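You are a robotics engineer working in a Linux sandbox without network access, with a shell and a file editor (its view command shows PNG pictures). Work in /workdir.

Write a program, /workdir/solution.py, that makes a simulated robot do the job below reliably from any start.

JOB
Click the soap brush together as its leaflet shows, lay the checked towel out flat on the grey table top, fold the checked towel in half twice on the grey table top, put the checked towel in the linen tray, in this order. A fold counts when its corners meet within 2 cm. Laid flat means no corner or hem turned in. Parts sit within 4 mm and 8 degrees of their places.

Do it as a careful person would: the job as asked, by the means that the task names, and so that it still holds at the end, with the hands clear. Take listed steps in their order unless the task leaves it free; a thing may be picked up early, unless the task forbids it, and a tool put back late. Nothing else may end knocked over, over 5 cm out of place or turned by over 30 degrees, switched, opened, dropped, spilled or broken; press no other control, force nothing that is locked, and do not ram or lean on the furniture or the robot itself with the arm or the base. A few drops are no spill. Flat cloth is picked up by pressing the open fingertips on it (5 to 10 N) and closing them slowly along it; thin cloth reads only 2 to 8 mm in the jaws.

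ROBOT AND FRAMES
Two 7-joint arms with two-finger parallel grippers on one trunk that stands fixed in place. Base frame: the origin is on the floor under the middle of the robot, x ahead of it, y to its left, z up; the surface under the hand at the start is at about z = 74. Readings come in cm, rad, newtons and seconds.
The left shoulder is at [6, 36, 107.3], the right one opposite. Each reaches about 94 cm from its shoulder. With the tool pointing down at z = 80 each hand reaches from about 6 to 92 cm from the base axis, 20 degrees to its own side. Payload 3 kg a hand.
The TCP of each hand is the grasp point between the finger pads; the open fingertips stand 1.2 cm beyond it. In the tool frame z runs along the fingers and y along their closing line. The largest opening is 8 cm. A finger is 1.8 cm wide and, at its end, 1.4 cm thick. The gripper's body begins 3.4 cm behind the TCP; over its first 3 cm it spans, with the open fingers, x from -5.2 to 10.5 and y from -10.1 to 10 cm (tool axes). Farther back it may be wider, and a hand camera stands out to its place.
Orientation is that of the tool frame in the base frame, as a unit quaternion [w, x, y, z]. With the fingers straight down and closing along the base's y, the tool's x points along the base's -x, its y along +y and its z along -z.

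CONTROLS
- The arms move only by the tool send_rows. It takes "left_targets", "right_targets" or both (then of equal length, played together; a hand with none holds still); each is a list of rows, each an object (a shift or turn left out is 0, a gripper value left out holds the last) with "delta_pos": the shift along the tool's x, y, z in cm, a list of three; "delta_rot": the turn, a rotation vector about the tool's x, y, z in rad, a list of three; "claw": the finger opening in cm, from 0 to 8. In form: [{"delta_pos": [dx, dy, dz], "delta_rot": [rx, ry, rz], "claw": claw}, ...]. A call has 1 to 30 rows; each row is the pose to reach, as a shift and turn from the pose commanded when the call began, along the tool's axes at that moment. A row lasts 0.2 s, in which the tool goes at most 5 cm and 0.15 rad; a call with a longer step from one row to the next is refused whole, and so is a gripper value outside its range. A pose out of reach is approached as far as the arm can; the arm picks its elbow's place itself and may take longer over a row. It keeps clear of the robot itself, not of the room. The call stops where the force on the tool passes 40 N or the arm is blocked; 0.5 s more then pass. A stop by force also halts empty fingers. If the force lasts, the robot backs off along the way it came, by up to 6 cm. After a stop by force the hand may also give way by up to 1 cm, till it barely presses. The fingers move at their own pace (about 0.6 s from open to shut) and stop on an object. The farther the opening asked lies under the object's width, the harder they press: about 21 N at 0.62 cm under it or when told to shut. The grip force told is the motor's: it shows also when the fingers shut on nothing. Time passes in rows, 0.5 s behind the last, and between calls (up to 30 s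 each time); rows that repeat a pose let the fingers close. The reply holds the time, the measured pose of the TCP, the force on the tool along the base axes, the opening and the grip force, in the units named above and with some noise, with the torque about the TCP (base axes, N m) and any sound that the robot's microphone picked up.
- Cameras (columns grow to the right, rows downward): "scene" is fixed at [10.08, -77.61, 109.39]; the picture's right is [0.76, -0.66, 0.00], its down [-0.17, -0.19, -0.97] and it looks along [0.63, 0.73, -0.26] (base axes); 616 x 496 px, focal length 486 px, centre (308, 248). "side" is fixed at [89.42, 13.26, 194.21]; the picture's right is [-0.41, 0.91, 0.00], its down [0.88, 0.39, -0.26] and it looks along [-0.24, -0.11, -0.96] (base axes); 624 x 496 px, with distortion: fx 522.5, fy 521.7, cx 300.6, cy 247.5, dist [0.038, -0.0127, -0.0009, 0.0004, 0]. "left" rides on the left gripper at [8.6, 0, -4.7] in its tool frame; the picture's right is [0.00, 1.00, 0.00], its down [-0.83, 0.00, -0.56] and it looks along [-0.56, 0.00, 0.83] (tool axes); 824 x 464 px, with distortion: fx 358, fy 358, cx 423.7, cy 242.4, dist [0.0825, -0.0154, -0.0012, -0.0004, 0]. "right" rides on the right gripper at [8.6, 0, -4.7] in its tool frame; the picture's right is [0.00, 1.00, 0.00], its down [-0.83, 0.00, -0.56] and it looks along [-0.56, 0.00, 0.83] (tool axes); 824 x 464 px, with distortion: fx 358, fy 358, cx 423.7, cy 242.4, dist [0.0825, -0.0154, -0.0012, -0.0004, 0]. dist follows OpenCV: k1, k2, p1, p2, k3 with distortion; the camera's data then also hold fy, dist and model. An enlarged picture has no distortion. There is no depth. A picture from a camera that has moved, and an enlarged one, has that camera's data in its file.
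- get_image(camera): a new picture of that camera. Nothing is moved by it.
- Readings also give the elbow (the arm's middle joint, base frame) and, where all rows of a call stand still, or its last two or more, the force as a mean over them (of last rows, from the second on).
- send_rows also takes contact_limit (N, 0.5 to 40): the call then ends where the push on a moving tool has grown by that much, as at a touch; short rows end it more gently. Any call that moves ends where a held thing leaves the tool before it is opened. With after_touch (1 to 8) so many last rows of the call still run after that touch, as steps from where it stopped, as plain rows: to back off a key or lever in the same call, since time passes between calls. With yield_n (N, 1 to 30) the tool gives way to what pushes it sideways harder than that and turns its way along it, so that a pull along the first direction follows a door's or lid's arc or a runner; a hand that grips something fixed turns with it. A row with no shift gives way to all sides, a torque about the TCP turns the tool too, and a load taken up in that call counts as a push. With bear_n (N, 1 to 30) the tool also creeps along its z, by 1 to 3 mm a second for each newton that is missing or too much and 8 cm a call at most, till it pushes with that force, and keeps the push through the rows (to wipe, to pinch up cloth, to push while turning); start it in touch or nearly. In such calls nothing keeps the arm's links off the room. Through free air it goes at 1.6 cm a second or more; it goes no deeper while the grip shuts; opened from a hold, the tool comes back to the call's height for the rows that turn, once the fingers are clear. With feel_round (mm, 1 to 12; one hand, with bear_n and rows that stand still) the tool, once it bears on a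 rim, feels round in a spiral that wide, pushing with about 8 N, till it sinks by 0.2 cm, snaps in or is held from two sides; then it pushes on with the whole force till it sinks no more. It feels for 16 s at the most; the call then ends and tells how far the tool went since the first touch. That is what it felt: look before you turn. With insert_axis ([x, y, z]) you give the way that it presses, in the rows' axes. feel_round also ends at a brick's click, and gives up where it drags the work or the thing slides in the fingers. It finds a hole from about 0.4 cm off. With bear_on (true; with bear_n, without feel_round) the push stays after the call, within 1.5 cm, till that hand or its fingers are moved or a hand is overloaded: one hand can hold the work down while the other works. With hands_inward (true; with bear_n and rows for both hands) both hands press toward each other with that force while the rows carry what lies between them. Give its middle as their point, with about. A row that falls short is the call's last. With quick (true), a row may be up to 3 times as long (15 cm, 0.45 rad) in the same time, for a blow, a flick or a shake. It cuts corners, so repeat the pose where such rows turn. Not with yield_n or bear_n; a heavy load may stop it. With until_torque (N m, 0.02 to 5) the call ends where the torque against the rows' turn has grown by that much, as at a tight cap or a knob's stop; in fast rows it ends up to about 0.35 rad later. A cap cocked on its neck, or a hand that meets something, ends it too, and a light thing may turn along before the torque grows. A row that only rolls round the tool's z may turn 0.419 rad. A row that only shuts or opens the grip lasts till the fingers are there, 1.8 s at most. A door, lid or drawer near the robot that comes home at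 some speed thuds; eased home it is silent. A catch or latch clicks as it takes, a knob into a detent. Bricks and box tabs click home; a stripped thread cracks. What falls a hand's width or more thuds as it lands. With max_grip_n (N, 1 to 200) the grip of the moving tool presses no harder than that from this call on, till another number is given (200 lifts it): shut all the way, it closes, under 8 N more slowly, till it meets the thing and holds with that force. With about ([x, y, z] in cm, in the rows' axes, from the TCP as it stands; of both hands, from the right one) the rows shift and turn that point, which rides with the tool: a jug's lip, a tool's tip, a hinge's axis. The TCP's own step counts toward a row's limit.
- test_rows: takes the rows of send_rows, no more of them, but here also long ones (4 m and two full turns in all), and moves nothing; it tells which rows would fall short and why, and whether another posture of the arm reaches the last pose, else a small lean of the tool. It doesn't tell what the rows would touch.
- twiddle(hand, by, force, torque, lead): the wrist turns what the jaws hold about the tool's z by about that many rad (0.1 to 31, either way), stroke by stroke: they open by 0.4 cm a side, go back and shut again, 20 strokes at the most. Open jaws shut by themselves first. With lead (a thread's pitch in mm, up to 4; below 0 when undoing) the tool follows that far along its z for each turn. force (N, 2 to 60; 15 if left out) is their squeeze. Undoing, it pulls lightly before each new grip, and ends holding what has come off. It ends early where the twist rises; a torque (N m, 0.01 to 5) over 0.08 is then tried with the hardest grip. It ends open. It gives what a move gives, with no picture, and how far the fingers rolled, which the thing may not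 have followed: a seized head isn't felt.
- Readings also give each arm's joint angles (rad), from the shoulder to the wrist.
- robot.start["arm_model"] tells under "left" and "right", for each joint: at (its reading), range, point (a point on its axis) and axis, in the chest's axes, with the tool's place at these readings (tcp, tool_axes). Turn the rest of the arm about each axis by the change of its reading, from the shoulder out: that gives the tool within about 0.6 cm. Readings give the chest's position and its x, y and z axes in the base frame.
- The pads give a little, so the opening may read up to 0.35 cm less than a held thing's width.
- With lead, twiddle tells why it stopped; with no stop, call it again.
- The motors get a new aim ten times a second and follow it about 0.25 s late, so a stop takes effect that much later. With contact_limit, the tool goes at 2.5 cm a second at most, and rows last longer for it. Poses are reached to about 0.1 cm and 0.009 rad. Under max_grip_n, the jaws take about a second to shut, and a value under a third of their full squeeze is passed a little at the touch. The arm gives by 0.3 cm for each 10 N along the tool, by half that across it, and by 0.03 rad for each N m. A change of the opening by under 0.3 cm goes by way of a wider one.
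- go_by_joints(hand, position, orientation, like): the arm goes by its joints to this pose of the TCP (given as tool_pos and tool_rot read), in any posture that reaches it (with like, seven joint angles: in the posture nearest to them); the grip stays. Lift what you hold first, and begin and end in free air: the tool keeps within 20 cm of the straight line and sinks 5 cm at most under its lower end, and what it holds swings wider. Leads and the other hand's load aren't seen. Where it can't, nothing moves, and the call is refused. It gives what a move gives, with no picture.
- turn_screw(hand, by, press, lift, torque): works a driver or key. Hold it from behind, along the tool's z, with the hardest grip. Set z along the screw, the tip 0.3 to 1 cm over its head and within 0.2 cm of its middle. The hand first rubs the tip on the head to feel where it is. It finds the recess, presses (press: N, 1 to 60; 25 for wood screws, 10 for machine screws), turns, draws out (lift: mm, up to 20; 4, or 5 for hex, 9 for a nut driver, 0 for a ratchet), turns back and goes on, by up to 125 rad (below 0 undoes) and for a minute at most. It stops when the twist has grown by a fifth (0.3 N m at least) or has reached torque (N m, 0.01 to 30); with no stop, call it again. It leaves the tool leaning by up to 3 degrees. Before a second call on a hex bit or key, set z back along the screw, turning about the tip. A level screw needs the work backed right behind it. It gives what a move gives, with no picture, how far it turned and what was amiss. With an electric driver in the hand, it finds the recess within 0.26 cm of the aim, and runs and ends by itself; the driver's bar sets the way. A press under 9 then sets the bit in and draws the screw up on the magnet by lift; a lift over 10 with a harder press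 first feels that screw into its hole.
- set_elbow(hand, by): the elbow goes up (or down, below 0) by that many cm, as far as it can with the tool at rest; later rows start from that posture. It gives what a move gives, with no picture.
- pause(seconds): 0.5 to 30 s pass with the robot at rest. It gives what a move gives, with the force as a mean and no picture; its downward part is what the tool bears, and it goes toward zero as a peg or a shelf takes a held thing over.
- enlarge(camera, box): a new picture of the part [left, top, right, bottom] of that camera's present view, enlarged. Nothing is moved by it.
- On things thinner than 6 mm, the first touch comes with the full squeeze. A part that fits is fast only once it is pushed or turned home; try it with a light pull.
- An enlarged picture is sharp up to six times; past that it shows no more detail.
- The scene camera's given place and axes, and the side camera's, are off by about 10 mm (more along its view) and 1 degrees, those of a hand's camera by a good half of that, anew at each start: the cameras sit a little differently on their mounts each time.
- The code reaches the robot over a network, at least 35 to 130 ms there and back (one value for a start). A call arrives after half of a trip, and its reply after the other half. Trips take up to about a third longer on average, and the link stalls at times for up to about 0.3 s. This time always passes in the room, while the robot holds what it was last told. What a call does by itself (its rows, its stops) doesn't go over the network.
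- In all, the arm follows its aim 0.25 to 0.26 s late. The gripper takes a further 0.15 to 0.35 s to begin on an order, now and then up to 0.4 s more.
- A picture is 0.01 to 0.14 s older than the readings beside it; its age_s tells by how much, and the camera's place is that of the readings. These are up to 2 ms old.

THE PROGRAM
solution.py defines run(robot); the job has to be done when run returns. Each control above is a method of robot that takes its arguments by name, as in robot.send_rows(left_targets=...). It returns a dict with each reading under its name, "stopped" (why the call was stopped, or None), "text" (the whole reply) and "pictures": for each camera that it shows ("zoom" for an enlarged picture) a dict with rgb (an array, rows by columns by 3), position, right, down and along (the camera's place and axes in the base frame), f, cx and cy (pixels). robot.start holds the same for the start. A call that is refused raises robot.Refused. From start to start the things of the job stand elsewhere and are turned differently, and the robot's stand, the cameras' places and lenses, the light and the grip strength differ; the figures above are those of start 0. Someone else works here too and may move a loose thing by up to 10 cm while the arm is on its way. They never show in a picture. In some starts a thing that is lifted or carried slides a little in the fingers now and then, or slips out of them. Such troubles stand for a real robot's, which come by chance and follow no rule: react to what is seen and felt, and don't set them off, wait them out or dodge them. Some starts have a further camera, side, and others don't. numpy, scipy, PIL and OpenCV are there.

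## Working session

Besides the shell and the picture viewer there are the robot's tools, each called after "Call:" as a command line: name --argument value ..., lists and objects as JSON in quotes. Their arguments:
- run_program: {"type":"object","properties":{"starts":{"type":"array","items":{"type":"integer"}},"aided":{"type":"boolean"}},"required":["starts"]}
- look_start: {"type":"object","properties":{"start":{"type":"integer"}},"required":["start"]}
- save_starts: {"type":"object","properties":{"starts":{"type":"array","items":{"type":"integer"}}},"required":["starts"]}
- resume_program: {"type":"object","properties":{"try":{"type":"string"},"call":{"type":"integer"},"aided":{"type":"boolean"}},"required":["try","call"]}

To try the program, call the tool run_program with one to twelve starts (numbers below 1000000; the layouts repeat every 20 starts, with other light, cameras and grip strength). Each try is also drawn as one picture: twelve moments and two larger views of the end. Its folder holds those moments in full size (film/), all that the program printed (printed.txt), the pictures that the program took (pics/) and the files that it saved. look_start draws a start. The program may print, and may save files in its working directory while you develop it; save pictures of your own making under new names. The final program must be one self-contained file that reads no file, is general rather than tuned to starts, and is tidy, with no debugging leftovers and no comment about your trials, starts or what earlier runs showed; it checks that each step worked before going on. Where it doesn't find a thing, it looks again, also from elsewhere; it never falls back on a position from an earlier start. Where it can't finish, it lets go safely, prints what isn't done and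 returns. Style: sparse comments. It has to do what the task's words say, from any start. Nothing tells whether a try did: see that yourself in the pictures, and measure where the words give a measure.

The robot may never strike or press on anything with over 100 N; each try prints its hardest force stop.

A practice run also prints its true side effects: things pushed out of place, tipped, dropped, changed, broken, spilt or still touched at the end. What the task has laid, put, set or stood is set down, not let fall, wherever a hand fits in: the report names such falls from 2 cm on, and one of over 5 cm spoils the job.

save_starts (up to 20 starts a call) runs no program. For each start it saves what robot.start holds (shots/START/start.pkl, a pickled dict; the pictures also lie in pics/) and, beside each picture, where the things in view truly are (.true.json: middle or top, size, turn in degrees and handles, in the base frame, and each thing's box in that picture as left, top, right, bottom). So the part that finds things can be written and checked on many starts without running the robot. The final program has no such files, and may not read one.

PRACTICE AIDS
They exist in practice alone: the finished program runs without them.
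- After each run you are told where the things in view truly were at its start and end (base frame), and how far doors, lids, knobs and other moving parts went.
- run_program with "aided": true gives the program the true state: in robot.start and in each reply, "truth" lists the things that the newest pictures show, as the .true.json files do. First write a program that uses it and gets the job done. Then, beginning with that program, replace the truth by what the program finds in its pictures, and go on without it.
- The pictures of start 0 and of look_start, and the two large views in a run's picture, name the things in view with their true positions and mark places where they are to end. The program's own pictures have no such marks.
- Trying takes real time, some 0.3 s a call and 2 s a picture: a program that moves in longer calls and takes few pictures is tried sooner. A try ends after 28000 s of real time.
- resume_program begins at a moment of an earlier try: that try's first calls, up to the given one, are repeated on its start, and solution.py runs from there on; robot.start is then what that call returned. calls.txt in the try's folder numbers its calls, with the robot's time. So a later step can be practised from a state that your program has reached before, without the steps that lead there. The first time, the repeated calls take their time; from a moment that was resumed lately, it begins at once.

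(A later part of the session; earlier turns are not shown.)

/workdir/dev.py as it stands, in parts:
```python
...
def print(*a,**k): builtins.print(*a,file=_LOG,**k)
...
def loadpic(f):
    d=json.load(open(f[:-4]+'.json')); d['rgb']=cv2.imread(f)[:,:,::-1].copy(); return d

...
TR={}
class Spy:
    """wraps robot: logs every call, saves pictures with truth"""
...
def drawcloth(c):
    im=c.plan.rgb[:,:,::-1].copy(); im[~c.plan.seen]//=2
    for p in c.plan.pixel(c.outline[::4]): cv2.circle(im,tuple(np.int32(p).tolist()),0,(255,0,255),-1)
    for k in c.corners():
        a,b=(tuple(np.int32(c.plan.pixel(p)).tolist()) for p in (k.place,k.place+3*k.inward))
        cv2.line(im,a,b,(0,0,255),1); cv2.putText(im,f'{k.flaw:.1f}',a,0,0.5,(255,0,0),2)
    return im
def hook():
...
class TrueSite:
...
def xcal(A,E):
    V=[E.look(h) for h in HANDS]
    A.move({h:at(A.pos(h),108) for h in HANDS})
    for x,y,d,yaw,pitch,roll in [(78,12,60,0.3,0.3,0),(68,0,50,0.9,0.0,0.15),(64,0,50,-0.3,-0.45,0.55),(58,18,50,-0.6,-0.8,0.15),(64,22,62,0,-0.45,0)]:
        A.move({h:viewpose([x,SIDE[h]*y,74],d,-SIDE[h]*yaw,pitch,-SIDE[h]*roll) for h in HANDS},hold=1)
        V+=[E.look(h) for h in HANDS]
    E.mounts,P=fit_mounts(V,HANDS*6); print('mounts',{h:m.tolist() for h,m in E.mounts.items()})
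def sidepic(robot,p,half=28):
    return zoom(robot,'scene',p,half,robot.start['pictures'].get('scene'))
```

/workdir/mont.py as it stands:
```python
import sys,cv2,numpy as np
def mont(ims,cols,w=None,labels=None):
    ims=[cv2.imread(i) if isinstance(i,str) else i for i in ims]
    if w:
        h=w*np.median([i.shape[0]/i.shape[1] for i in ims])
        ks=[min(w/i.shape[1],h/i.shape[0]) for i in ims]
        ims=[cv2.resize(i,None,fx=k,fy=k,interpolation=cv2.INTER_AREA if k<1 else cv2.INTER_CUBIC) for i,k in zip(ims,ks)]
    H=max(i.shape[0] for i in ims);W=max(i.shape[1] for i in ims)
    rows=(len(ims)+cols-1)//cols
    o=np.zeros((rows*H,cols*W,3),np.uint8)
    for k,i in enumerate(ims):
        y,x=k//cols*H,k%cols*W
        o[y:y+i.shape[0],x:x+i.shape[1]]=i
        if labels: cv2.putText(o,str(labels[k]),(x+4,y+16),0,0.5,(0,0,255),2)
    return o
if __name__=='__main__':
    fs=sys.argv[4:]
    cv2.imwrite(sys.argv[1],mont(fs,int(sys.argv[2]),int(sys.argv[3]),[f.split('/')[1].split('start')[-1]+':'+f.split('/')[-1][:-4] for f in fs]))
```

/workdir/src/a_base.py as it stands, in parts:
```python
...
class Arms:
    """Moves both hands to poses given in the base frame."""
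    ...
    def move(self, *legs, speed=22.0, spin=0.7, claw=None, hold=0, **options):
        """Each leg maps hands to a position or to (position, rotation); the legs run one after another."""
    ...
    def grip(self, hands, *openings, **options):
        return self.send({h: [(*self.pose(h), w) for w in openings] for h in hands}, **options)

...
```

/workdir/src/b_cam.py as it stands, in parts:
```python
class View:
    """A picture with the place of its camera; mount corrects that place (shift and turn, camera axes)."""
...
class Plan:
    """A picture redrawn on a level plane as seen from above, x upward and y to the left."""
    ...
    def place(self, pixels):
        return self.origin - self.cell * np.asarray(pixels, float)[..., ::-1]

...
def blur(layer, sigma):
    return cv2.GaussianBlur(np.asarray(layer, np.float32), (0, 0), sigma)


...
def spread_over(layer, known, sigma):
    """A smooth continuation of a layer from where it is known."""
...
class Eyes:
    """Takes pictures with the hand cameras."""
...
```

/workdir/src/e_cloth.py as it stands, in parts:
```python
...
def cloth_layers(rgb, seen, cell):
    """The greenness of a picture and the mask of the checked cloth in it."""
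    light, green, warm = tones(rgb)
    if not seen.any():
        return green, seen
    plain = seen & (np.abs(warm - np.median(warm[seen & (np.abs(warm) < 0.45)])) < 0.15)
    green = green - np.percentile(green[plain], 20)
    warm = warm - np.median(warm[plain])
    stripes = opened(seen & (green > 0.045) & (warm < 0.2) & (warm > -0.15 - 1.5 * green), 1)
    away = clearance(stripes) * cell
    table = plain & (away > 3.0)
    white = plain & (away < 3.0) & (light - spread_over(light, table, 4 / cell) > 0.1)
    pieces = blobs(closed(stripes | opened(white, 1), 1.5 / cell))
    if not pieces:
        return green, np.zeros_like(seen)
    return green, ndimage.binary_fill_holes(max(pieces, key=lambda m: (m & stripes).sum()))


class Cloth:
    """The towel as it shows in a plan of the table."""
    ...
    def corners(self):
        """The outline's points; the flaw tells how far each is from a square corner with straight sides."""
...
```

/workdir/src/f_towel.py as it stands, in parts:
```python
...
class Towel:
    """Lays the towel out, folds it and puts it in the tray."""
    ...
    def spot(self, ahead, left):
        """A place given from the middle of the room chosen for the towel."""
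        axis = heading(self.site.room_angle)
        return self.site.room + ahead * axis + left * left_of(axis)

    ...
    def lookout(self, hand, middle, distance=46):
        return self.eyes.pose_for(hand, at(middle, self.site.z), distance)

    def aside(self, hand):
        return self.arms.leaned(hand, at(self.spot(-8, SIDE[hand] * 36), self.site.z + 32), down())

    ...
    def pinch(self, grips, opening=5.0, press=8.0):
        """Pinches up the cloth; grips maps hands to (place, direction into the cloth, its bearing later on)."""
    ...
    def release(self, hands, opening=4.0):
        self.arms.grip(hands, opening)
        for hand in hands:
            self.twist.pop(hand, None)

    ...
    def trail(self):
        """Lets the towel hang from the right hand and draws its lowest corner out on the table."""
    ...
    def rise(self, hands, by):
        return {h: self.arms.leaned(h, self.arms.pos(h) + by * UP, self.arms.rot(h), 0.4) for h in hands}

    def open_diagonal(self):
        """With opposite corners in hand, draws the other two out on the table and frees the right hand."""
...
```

```bash
cd /workdir && ls runs runs/007* runs/007*/d | head -80; cat t1.py; ls shots/0 shots/0/pics; python3 -c "
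import json;d=json.load(open('shots/0/pics/000_side.true.json'));
for t in (d if isinstance(d,list) else d['things']): print(t)"
```

```text
runs:
002_start10
003_start10
004_start10
005_start10
006_start10
006_start3
006_start4
006_start7
007_start11
007_start16
007_start23
007_start3
007_start36
007_start6

runs/007_start11:
calls.txt
d
film
film.png
log.txt
pics
printed.txt
solution.py

runs/007_start11/d:
001_cal_left.json
001_cal_left.png
002_cal_right.json
002_cal_right.png
003_cal_left.json
003_cal_left.png
004_cal_right.json
004_cal_right.png
005_cal_left.json
005_cal_left.png
006_cal_right.json
006_cal_right.png
007_cal_left.json
007_cal_left.png
008_cal_right.json
008_cal_right.png
009_cal_left.json
009_cal_left.png
010_cal_right.json
010_cal_right.png
011_cal_left.json
011_cal_left.png
012_cal_right.json
012_cal_right.png
013_touch_right.json
013_touch_right.png
014_pinched_right.json
014_pinched_right.png
015_touch_left.json
015_touch_left.png
016_pinched_left.json
016_pinched_left.png
017_hang_scene.json
017_hang_scene.png
018_laid_left.json
018_laid_left.png
019_laid_right.json
019_laid_right.png
020_flat_right.json
020_flat_right.png
021_flatz_right.json
021_flatz_right.png

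runs/007_start16:
calls.txt
d
film
film.png
log.txt
pics
printed.txt
solution.py

exec(open('/workdir/dev.py').read())
from mont import mont
out=[];o2=[]
for R in sorted(glob.glob('runs/007*')):
    sel=sorted(glob.glob(R+'/d/*cal*.png'))
    V=[View(loadpic(f)) for f in sel]; own=['left' if 'left' in f else 'right' for f in sel]
    m,P=fit_mounts(V,own)
    print(R,len(P),*(f"{m[h][:3]} {np.degrees(m[h][3:])}" for h in HANDS))
    for v,h,f in zip(V[:2],own,sel):
        p=np.array(loadpic(f)['last'][h+'_tool_pos'])
        Y,Z=np.meshgrid(np.r_[np.arange(-6,-3,0.02),np.arange(3,6,0.02)],np.arange(2,-0.3,-0.02))
        W=np.stack([0*Y+0.9,Y,Z],-1)@DOWN.T+p
        im=cv2.remap(v.rgb[:,:,::-1],v.pixels(W).astype(np.float32),None,cv2.INTER_LINEAR)
        im[:,[50,250]]=(0,0,255); im[50]=(0,0,255); o2.append(im)
    d=loadpic(glob.glob(R+'/d/*flat_*.png')[0]); c=[t for t in d['truth'] if t['name']=='checked towel'][0]['centre']
    t=time.time(); C=Cloth(Plan(View(d,m['right']),c,(20,24),74.2)); out.append(drawcloth(C)); print(time.time()-t)
cv2.imwrite('v/a.jpg',np.vstack([mont(out,3),np.pad(mont(o2,4),((0,0),(0,240),(0,0)))]))
shots/0:
pics
start.pkl

shots/0/pics:
000_left.json
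000_left.png
000_left.true.json
000_right.json
000_right.png
000_right.true.json
000_scene.json
000_scene.png
000_scene.true.json
000_side.json
000_side.png
000_side.true.json
{'name': 'brush dish', 'centre': [67.5, 29.7, 75.0], 'size': [8.6, 8.6, 2.0], 'yaw': 58.0, 'tilt': 0, 'foot_top_z': [74.0, 76.0], 'box': [386, 305, 425, 344]}
{'name': 'bristle head', 'centre': [55.7, 48.4, 76.1], 'size': [5.4, 5.4, 4.3], 'yaw': 150.0, 'tilt': 0, 'foot_top_z': [74.0, 78.3], 'box': [490, 297, 517, 322]}
{'name': 'brush seal', 'centre': [65.6, 45.6, 74.9], 'size': [4.8, 4.8, 0.4], 'yaw': -81.0, 'tilt': 0, 'foot_top_z': [74.7, 75.1], 'box': [465, 335, 487, 356]}
{'name': 'soap chamber', 'centre': [46.5, 46.3, 76.2], 'size': [5.2, 5.2, 4.4], 'yaw': 35.0, 'tilt': 0, 'foot_top_z': [74.0, 78.4], 'box': [494, 257, 520, 281]}
{'name': 'push top', 'centre': [47.4, 16.8, 74.9], 'size': [3.6, 3.6, 1.9], 'yaw': 119.0, 'tilt': 0, 'foot_top_z': [74.0, 75.9], 'box': [377, 217, 393, 233]}
{'name': 'checked towel', 'centre': [63.9, 3.9, 75.8], 'corners': [[52.5, 4.5, 75.0], [68.1, -10.3, 74.1], [76.6, 0.6, 75.2], [59.2, 14.0, 75.0]], 'top_z': 79.5, 'own_corners': [[53.0, 9.6, 74.1], [64.1, 10.3, 74.2], [66.4, 9.8, 74.1], [68.1, -10.3, 74.1]], 'lies_open': 0.23, 'box': [246, 222, 356, 310]}
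{'name': 'grey table top', 'top': [72.7, 5.2, 74.0], 'size': [96.0, 61.5], 'yaw': -90.0}
{'name': 'linen tray', 'top': [72.1, -29.3, 74.6], 'size': [21.3, 29.3], 'yaw': -92.0}
{'name': 'ring rest', 'centre': [65.6, 45.6, 74.3], 'size': [4.4, 7.4, 0.7], 'yaw': -81.0, 'tilt': 0, 'foot_top_z': [74.0, 74.7], 'box': [462, 327, 487, 365]}
```

View /workdir/start0/pics/000_side.png

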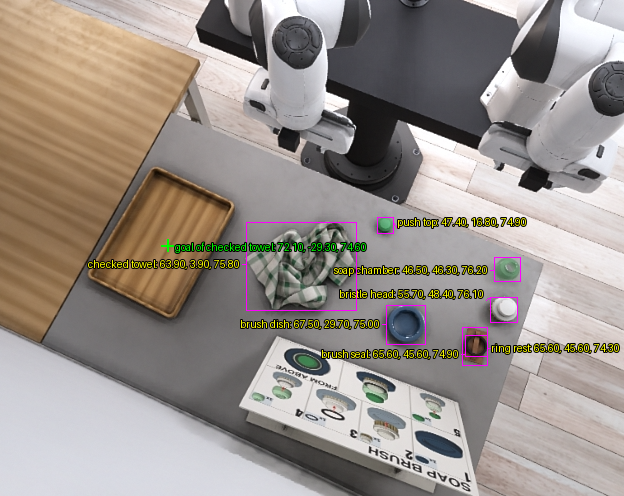

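```bash
cd /workdir && cat > lay.py <<'E'
import json,glob,numpy as np
def layout(n):
    T={}
    for f in glob.glob(f'/workdir/shots/{n%20}/pics/*.true.json'):
        d=json.load(open(f))
        for t in (d if isinstance(d,list) else d['things']): T[t['name']]=t
    return T
if __name__=='__main__':
  for n in range(20):
    T=layout(n); g=lambda k:[round(v) for v in T[k].get('centre',T[k].get('top'))[:2]] if k in T else None
    print(n,'x0',round(T['grey table top']['top'][0]-30.75),'ty',g('grey table top')[1],'tray',g('linen tray'),int(T['linen tray']['yaw']),'towel',g('checked towel'),'leaf',g('soap brush leaflet'),'dish',g('brush dish'),'rest',g('ring rest'),'head',g('bristle head'),'ch',g('soap chamber'),'top',g('push top'))
E
python3 lay.py | sed 's/, /,/g'; python3 t1.py
```

```text
0 x0 42 ty 5 tray [72,-29] -92 towel [64,4] leaf None dish [68,30] rest [66,46] head [56,48] ch [46,46] top [47,17]
1 x0 47 ty -10 tray [72,-42] -99 towel [64,-16] leaf None dish [69,8] rest [66,25] head [54,17] ch [56,32] top [78,17]
2 x0 47 ty -10 tray [72,-40] -83 towel [68,-12] leaf None dish [65,19] rest [81,18] head [50,15] ch [59,31] top [61,9]
3 x0 42 ty 5 tray [66,-27] -89 towel [66,2] leaf [92,23] dish [68,29] rest [72,46] head [60,42] ch [48,40] top [53,50]
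4 x0 47 ty -5 tray [79,-37] -101 towel [64,-11] leaf None dish [63,22] rest [78,34] head [54,22] ch [78,17] top [54,32]
5 x0 37 ty -10 tray [60,-43] -85 towel [63,-12] leaf [86,11] dish [62,18] rest [67,29] head [50,22] ch [55,33] top [47,30]
6 x0 52 ty 0 tray [83,-32] -93 towel [70,-1] leaf None dish [85,30] rest [79,41] head [72,30] ch [58,38] top [59,20]
7 x0 42 ty 0 tray [62,-30] -85 towel [67,-1] leaf None dish [74,19] rest [69,41] head [67,32] ch [56,26] top [46,40]
8 x0 42 ty -5 tray [64,-35] -82 towel [58,-8] leaf [90,10] dish [65,16] rest [83,37] head [56,31] ch [71,28] top [54,22]
9 x0 42 ty 0 tray [72,-31] -83 towel [61,-4] leaf None dish [69,16] rest [69,36] head [50,16] ch [53,45] top [70,44]
10 x0 32 ty -10 tray [53,-42] -87 towel [56,-8] leaf [80,12] dish [52,22] rest [62,33] head [60,7] ch [38,12] top [35,24]
11 x0 47 ty 5 tray [72,-24] -93 towel [65,3] leaf [96,15] dish [62,50] rest [82,44] head [50,36] ch [63,24] top [58,32]
12 x0 32 ty -10 tray [51,-40] -82 towel [52,-12] leaf [83,7] dish [62,17] rest [61,31] head [41,31] ch [49,22] top [38,17]
13 x0 42 ty -10 tray [72,-42] -93 towel [66,-9] leaf None dish [72,10] rest [70,30] head [58,26] ch [55,15] top [73,22]
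14 x0 37 ty -10 tray [63,-42] -80 towel [66,-7] leaf [88,10] dish [62,20] rest [74,35] head [71,17] ch [51,6] top [47,13]
15 x0 42 ty -5 tray [74,-39] -87 towel [58,-9] leaf [91,10] dish [61,16] rest [60,30] head [49,25] ch [70,28] top [48,35]
16 x0 47 ty 5 tray [70,-30] -95 towel [68,-1] leaf None dish [70,36] rest [82,43] head [57,30] ch [70,25] top [51,44]
17 x0 47 ty -5 tray [68,-40] -91 towel [65,-4] leaf None dish [73,24] rest [86,38] head [54,18] ch [60,34] top [66,13]
18 x0 42 ty -15 tray [74,-50] -87 towel [63,-15] leaf [92,2] dish [52,3] rest [72,26] head [59,20] ch [63,30] top [66,7]
19 x0 52 ty -5 tray [74,-40] -94 towel [73,-2] leaf None dish [82,12] rest [83,29] head [58,32] ch [71,14] top [62,24]
runs/007_start11 1982 [ 0.55 -0.22  0.14] [-0.29 -0.32  0.2 ] [-0.24 -0.23  0.63] [ 0.58 -0.32  0.42]
0.03449821472167969
runs/007_start16 1837 [-0.04  0.42 -0.47] [ 0.23 -0.82  0.43] [0.07 0.62 0.34] [-0.22 -0.06 -0.02]
0.03142118453979492
runs/007_start23 2232 [-0.5   0.15  0.77] [-0.19 -0.49  0.21] [ 0.24 -0.19  0.01] [-0.04  0.24 -0.1 ]
0.034420013427734375
runs/007_start3 1973 [ 0.45 -0.02  1.49] [-0.16 -0.39  0.  ] [-0.37 -0.92 -0.08] [-0.13 -0.03  0.4 ]
0.030408143997192383
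runs/007_start36 2229 [ 0.2  -0.1   1.55] [-0.36 -0.25  0.43] [-0.06 -0.18 -0.25] [ 0.39  0.41 -0.58]
0.03421592712402344
runs/007_start6 1956 [-0.5   0.39  1.11] [ 0.02 -0.13  0.43] [-0.19 -0.33  1.1 ] [ 0.1  -0.35 -0.13]
0.03170275688171387
```

View /workdir/v/a.jpg

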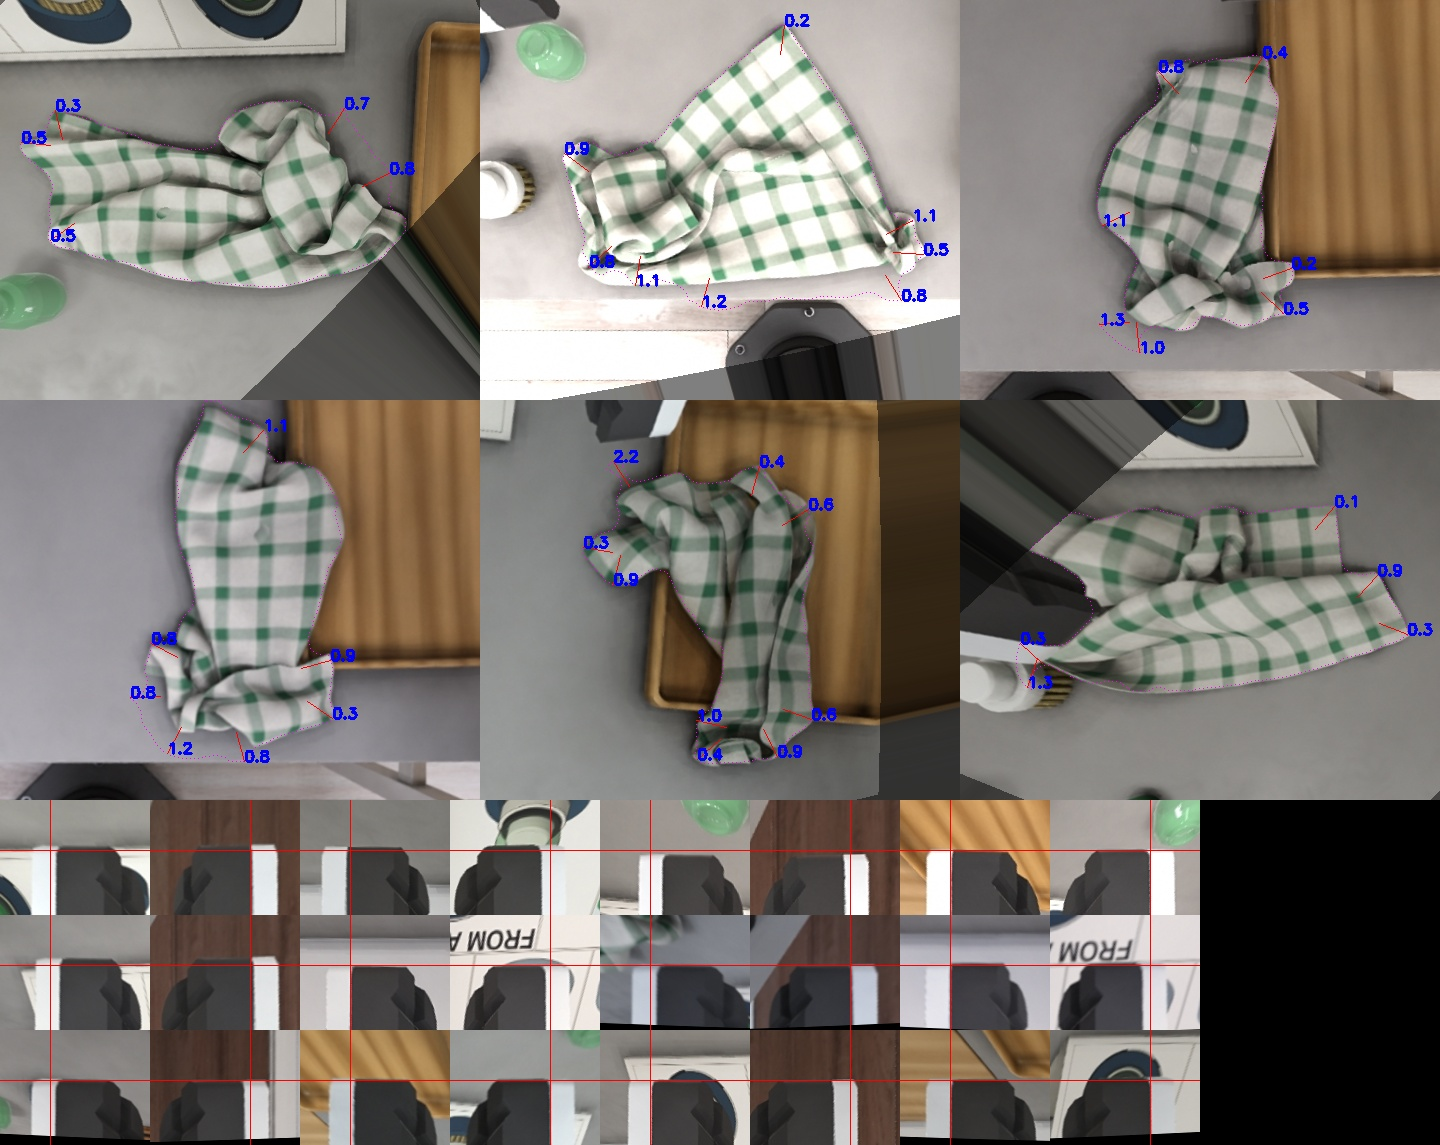

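```bash
cd /workdir && python3 - <<'E'
s=open('src/e_cloth.py').read()
s=s.replace("""    table = plain & (away > 3.0)
    white = plain & (away < 3.0) & (light - spread_over(light, table, 4 / cell) > 0.1)
""","""    table = plain & (away > 3.0)
    for _ in range(3):
        lift = light - spread_over(light, table, 3 / cell)
        table &= lift > -0.06
    even = np.hypot(*np.gradient(blur(light, 1.2))) < 0.012
    table = ndimage.binary_propagation(table & even, mask=even)
    white = plain & (away < 3.0) & (lift > 0.1) & ~table
""")
open('src/e_cloth.py','w').write(s)
E
cat > t1.py <<'E'
exec(open('/workdir/dev.py').read())
from mont import mont
out=[]
for R in sorted(glob.glob('runs/007*')):
    d=loadpic(glob.glob(R+'/d/*flat_*.png')[0]); c=[t for t in d['truth'] if t['name']=='checked towel'][0]['centre']
    t=time.time(); C=Cloth(Plan(View(d),c,(20,24),74.2)); out.append(drawcloth(C)); print(time.time()-t)
cv2.imwrite('v/a.jpg',mont(out,3,400))
E
python3 t1.py
cat > solution.py <<'E'
exec(open('/workdir/dev.py').read())
def run(robot):
    hook(); R=Spy(robot); A=Arms(R); E=Eyes(R,A); n=int(os.getcwd().split('start')[-1])
    xcal(A,E); S=TrueSite(); T=Towel(A,E,S); print('room',S.room)
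    if n//20%3==1: T.shut=lambda hands,o,p: A.grip(hands,o,o,o*0.66,o*0.33,0,0,bear_n=p)
    if n//20%3==2: T.shut=lambda hands,o,p: A.grip(hands,o,o,0,0,bear_n=p)
    try:
        c=np.array(TR['checked towel']['centre'][:2])
        A.move({'left':T.aside('left'),'right':T.lookout('right',c)},hold=1)
        C=T.see('right',c,(20,24))
        k=min(C.corners(),key=lambda k:k.flaw+0.02*max(0,k.place[0]-S.room[0]-5))
        for i in range(3):
            ok=T.pinch({'right':(k.place+3.8*k.inward,k.inward,math.pi/2)}); print('pinch',ok)
            tail,by=T.trail(); print('trail',tail.place,tail.flaw,by); sidepic(R,at(S.room,82))
            if by: break
            A.go('right',at(A.pos('right'),77)); T.release(['right']); A.move(T.rise(['right'],8),{'left':T.aside('left')}); k=tail
        ok=T.pinch({'left':(tail.place+3.8*tail.inward,tail.inward,-math.pi/2)}); print('pinch',ok)
        tip=T.open_diagonal()
        ok=T.pinch({'right':(tip.place+3.8*tip.inward,tip.inward,math.pi*0.75)}); print('pinch',ok)
        st=T.stretch
        def stretch(m):
            v=st(m); print('span',v); sidepic(R,at(T.spot(-12,0),90)); return v
        T.stretch=stretch
        T.lay(1)
    except Exception as e:
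        import traceback; print(traceback.format_exc())
E
```

```text
0.05217576026916504
0.036484479904174805
0.03528761863708496
0.03719687461853027
0.034352779388427734
0.035332679748535156
```

View /workdir/v/a.jpg

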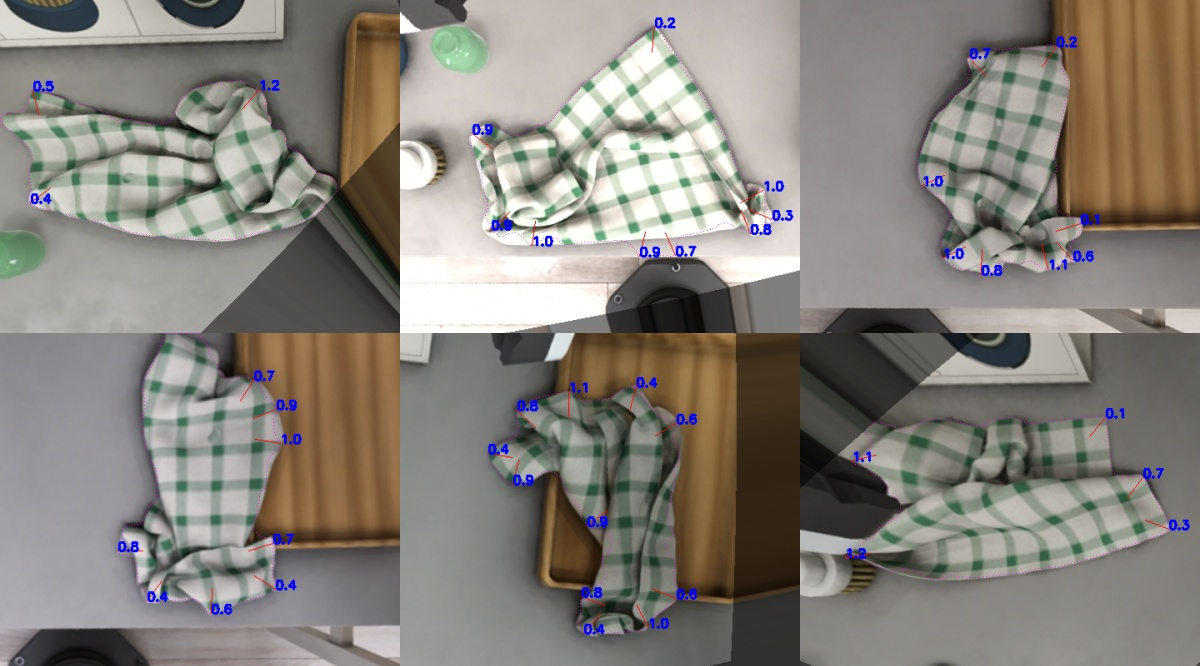

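Call:
run_program --starts '[3,23,43,16,36,56]' --aided true

```text
start 3: the program ran to its end; ended at 69 s after 42 calls; force stops 0; side effects: check towel is still touched; picture: runs/008_start3/film.png
truly, at the start (base frame, cm): brush dish middle [68.2, 29.2, 75.0], turned 172.0 degrees; bristle head middle [59.6, 41.7, 76.1], turned -32.0 degrees; brush seal middle [71.5, 46.1, 74.9], turned -111.0 degrees; soap chamber middle [47.5, 40.1, 76.2], turned -72.0 degrees; push top middle [52.8, 49.6, 74.9], turned -116.0 degrees; checked towel middle [66.0, 1.5, 76.1], its own corners [[64.7, 13.4, 74.1], [71.3, 5.0, 74.1], [73.6, 4.2, 74.1], [61.0, -8.5, 74.1]], 20% lying open; grey table top top [72.7, 5.2, 74.0], turned -90.0 degrees; linen tray top [66.1, -27.4, 74.6], turned -89.0 degrees; ring rest middle [71.5, 46.1, 74.3], turned -111.0 degrees; linen tray middle [66.1, -27.4, 75.4], turned -89.0 degrees; soap brush leaflet middle [92.1, 22.7, 87.3], turned -87.0 degrees
truly, at the end (base frame, cm): brush dish middle [68.2, 29.2, 75.0], turned 172.0 degrees; bristle head middle [59.6, 41.7, 76.1], turned -32.0 degrees; brush seal middle [71.5, 46.1, 74.9], turned -111.0 degrees; soap chamber middle [47.5, 40.1, 76.2], turned -72.0 degrees; push top middle [52.8, 49.6, 74.9], turned -116.0 degrees; checked towel middle [48.1, -6.0, 83.9], its own corners [[47.9, -4.8, 78.0], [47.7, -8.9, 102.7], [41.7, -19.1, 76.5], [58.9, 3.2, 74.1]], 15% lying open; grey table top top [72.7, 5.2, 74.0], turned -90.0 degrees; linen tray top [66.1, -27.4, 74.6], turned -89.0 degrees; linen tray middle [66.1, -27.4, 75.4], turned -89.0 degrees

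start 23: the program ran to its end; ended at 55 s after 32 calls; force stops 0; side effects: check towel is still touched; picture: runs/008_start23/film.png
truly, at the start (base frame, cm): brush dish middle [68.2, 29.2, 75.0], turned 172.0 degrees; bristle head middle [59.7, 41.7, 76.1], turned -32.0 degrees; brush seal middle [71.5, 46.1, 74.9], turned -111.0 degrees; soap chamber middle [47.5, 40.1, 76.2], turned -72.0 degrees; push top middle [52.9, 49.6, 74.9], turned -116.0 degrees; checked towel middle [66.0, 1.4, 76.1], its own corners [[64.8, 13.4, 74.1], [71.3, 5.0, 74.1], [73.6, 4.1, 74.1], [61.0, -8.5, 74.1]], 20% lying open; grey table top top [72.7, 5.2, 74.0], turned -90.0 degrees; linen tray top [66.1, -27.4, 74.6], turned -89.0 degrees; ring rest middle [71.5, 46.1, 74.3], turned -111.0 degrees; linen tray middle [66.1, -27.4, 75.4], turned -89.0 degrees; soap brush leaflet middle [92.1, 22.7, 87.3], turned -87.0 degrees
truly, at the end (base frame, cm): brush dish middle [68.2, 29.2, 75.0], turned 172.0 degrees; bristle head middle [59.7, 41.7, 76.1], turned -32.0 degrees; brush seal middle [71.5, 46.1, 74.9], turned -111.0 degrees; soap chamber middle [47.5, 40.1, 76.2], turned -72.0 degrees; push top middle [52.9, 49.6, 74.9], turned -116.0 degrees; checked towel middle [62.0, -6.4, 82.4], its own corners [[53.8, 14.1, 74.1], [53.2, -6.0, 74.2], [74.3, -10.2, 102.5], [63.2, -9.6, 80.2]], 23% lying open; grey table top top [72.7, 5.2, 74.0], turned -90.0 degrees; linen tray top [66.1, -27.4, 74.6], turned -89.0 degrees; soap brush leaflet middle [92.1, 22.7, 87.3], turned -87.0 degrees; linen tray middle [66.1, -27.4, 75.4], turned -89.0 degrees; ring rest middle [71.5, 46.1, 74.3], turned -111.0 degrees

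start 43: the program ran to its end; ended at 85 s after 43 calls; force stops 0; side effects: check towel is still touched; picture: runs/008_start43/film.png
truly, at the start (base frame, cm): brush dish middle [68.2, 29.2, 75.0], turned 172.0 degrees; bristle head middle [59.6, 41.7, 76.1], turned -32.0 degrees; brush seal middle [71.5, 46.1, 74.9], turned -111.0 degrees; soap chamber middle [47.5, 40.1, 76.2], turned -72.0 degrees; push top middle [52.8, 49.6, 74.9], turned -116.0 degrees; checked towel middle [66.0, 1.5, 76.1], its own corners [[64.7, 13.4, 74.1], [71.3, 5.0, 74.1], [73.6, 4.2, 74.1], [61.0, -8.5, 74.1]], 20% lying open; grey table top top [72.7, 5.2, 74.0], turned -90.0 degrees; linen tray top [66.1, -27.4, 74.6], turned -89.0 degrees; linen tray middle [66.1, -27.4, 75.4], turned -89.0 degrees; ring rest middle [71.5, 46.1, 74.3], turned -111.0 degrees
truly, at the end (base frame, cm): brush dish middle [68.2, 29.2, 75.0], turned 172.0 degrees; bristle head middle [59.6, 41.7, 76.1], turned -32.0 degrees; brush seal middle [71.5, 46.1, 74.9], turned -111.0 degrees; soap chamber middle [47.5, 40.1, 76.2], turned -72.0 degrees; push top middle [52.8, 49.6, 74.9], turned -116.0 degrees; checked towel middle [65.5, -5.0, 83.3], its own corners [[51.4, 5.1, 74.1], [65.4, 13.5, 74.1], [73.0, -9.1, 81.3], [62.8, -12.9, 100.5]], 23% lying open; grey table top top [72.7, 5.2, 74.0], turned -90.0 degrees; linen tray top [66.1, -27.4, 74.6], turned -89.0 degrees; soap brush leaflet middle [92.1, 22.7, 87.3], turned -87.0 degrees; linen tray middle [66.1, -27.4, 75.4], turned -89.0 degrees; ring rest middle [71.5, 46.1, 74.3], turned -111.0 degrees

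start 16: the program ran to its end; ended at 74 s after 47 calls; force stops 0; side effects: none; picture: runs/008_start16/film.png
truly, at the start (base frame, cm): brush dish middle [70.4, 36.5, 75.0], turned -102.0 degrees; bristle head middle [57.2, 30.4, 76.1], turned -48.0 degrees; brush seal middle [81.8, 43.0, 74.9], turned -111.0 degrees; soap chamber middle [70.4, 25.1, 76.2], turned 56.0 degrees; push top middle [51.4, 44.2, 74.9], turned -26.0 degrees; checked towel middle [67.7, -0.6, 75.9], its own corners [[59.9, 7.8, 74.1], [69.4, 3.6, 74.1], [71.4, 5.4, 74.1], [60.2, -8.5, 75.6]], 21% lying open; grey table top top [77.7, 5.2, 74.0], turned -90.0 degrees; linen tray top [69.7, -29.5, 74.6], turned -95.0 degrees; ring rest middle [81.8, 43.0, 74.3], turned -111.0 degrees
truly, at the end (base frame, cm): brush dish middle [70.4, 36.5, 75.0], turned -102.0 degrees; bristle head middle [57.2, 30.4, 76.1], turned -48.0 degrees; brush seal middle [81.8, 43.0, 74.9], turned -111.0 degrees; soap chamber middle [70.4, 25.1, 76.2], turned 56.0 degrees; push top middle [51.4, 44.2, 74.9], turned -26.0 degrees; checked towel middle [65.2, 3.4, 74.5], its own corners [[51.1, 26.7, 74.1], [78.1, 21.4, 74.1], [80.2, -7.1, 75.3], [47.6, -11.8, 75.1]], 74% lying open; grey table top top [77.7, 5.2, 74.0], turned -90.0 degrees; linen tray top [69.7, -29.5, 74.6], turned -95.0 degrees; ring rest middle [81.8, 43.0, 74.3], turned -111.0 degrees

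start 36: the program ran to its end; ended at 71 s after 41 calls; force stops 0; side effects: check towel is still touched; picture: runs/008_start36/film.png
truly, at the start (base frame, cm): brush dish middle [70.4, 36.5, 75.0], turned -102.0 degrees; bristle head middle [57.2, 30.4, 76.1], turned -48.0 degrees; brush seal middle [81.8, 43.0, 74.9], turned -111.0 degrees; soap chamber middle [70.4, 25.1, 76.2], turned 56.0 degrees; push top middle [51.4, 44.2, 74.9], turned -26.0 degrees; checked towel middle [67.7, -0.6, 75.9], its own corners [[59.9, 7.8, 74.1], [69.4, 3.6, 74.1], [71.4, 5.4, 74.1], [60.2, -8.5, 75.6]], 21% lying open; grey table top top [77.7, 5.2, 74.0], turned -90.0 degrees; linen tray top [69.7, -29.5, 74.6], turned -95.0 degrees
truly, at the end (base frame, cm): brush dish middle [70.4, 36.5, 75.0], turned -102.0 degrees; bristle head middle [57.2, 30.4, 76.1], turned -48.0 degrees; brush seal middle [81.8, 43.0, 74.9], turned -111.0 degrees; soap chamber middle [70.4, 25.1, 76.2], turned 56.0 degrees; push top middle [51.4, 44.2, 74.9], turned -26.0 degrees; checked towel middle [56.1, 8.9, 75.1], its own corners [[68.7, 20.3, 74.1], [52.5, 29.3, 79.9], [75.7, -0.5, 74.1], [48.4, -18.6, 75.0]], 55% lying open; grey table top top [77.7, 5.2, 74.0], turned -90.0 degrees; linen tray top [69.7, -29.5, 74.6], turned -95.0 degrees; linen tray middle [69.7, -29.5, 75.4], turned -95.0 degrees; soap brush leaflet middle [95.3, 15.5, 87.3], turned -96.0 degrees; ring rest middle [81.8, 43.0, 74.3], turned -111.0 degrees

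start 56: the program ran to its end; ended at 100 s after 58 calls; force stops 0; side effects: none; picture: runs/008_start56/film.png
truly, at the start (base frame, cm): brush dish middle [70.4, 36.5, 75.0], turned -102.0 degrees; bristle head middle [57.2, 30.4, 76.1], turned -48.0 degrees; brush seal middle [81.8, 43.0, 74.9], turned -111.0 degrees; soap chamber middle [70.4, 25.1, 76.2], turned 56.0 degrees; push top middle [51.4, 44.2, 74.9], turned -26.0 degrees; checked towel middle [67.7, -0.6, 75.9], its own corners [[59.9, 7.8, 74.1], [69.4, 3.6, 74.1], [71.4, 5.4, 74.1], [60.2, -8.5, 75.6]], 21% lying open; grey table top top [77.7, 5.2, 74.0], turned -90.0 degrees; linen tray top [69.7, -29.5, 74.6], turned -95.0 degrees; ring rest middle [81.8, 43.0, 74.3], turned -111.0 degrees
truly, at the end (base frame, cm): brush dish middle [70.4, 36.5, 75.0], turned -102.0 degrees; bristle head middle [57.4, 30.8, 76.1], turned -50.0 degrees; brush seal middle [81.8, 43.0, 74.9], turned -111.0 degrees; soap chamber middle [70.4, 25.1, 76.2], turned 56.0 degrees; push top middle [51.4, 44.2, 74.9], turned -26.0 degrees; checked towel middle [69.5, 4.0, 74.8], its own corners [[63.0, 24.2, 74.1], [69.8, 20.0, 74.1], [51.2, -14.7, 76.2], [77.7, -11.7, 74.1]], 47% lying open; grey table top top [77.7, 5.2, 74.0], turned -90.0 degrees; linen tray top [69.7, -29.5, 74.6], turned -95.0 degrees; ring rest middle [81.8, 43.0, 74.3], turned -111.0 degrees
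```

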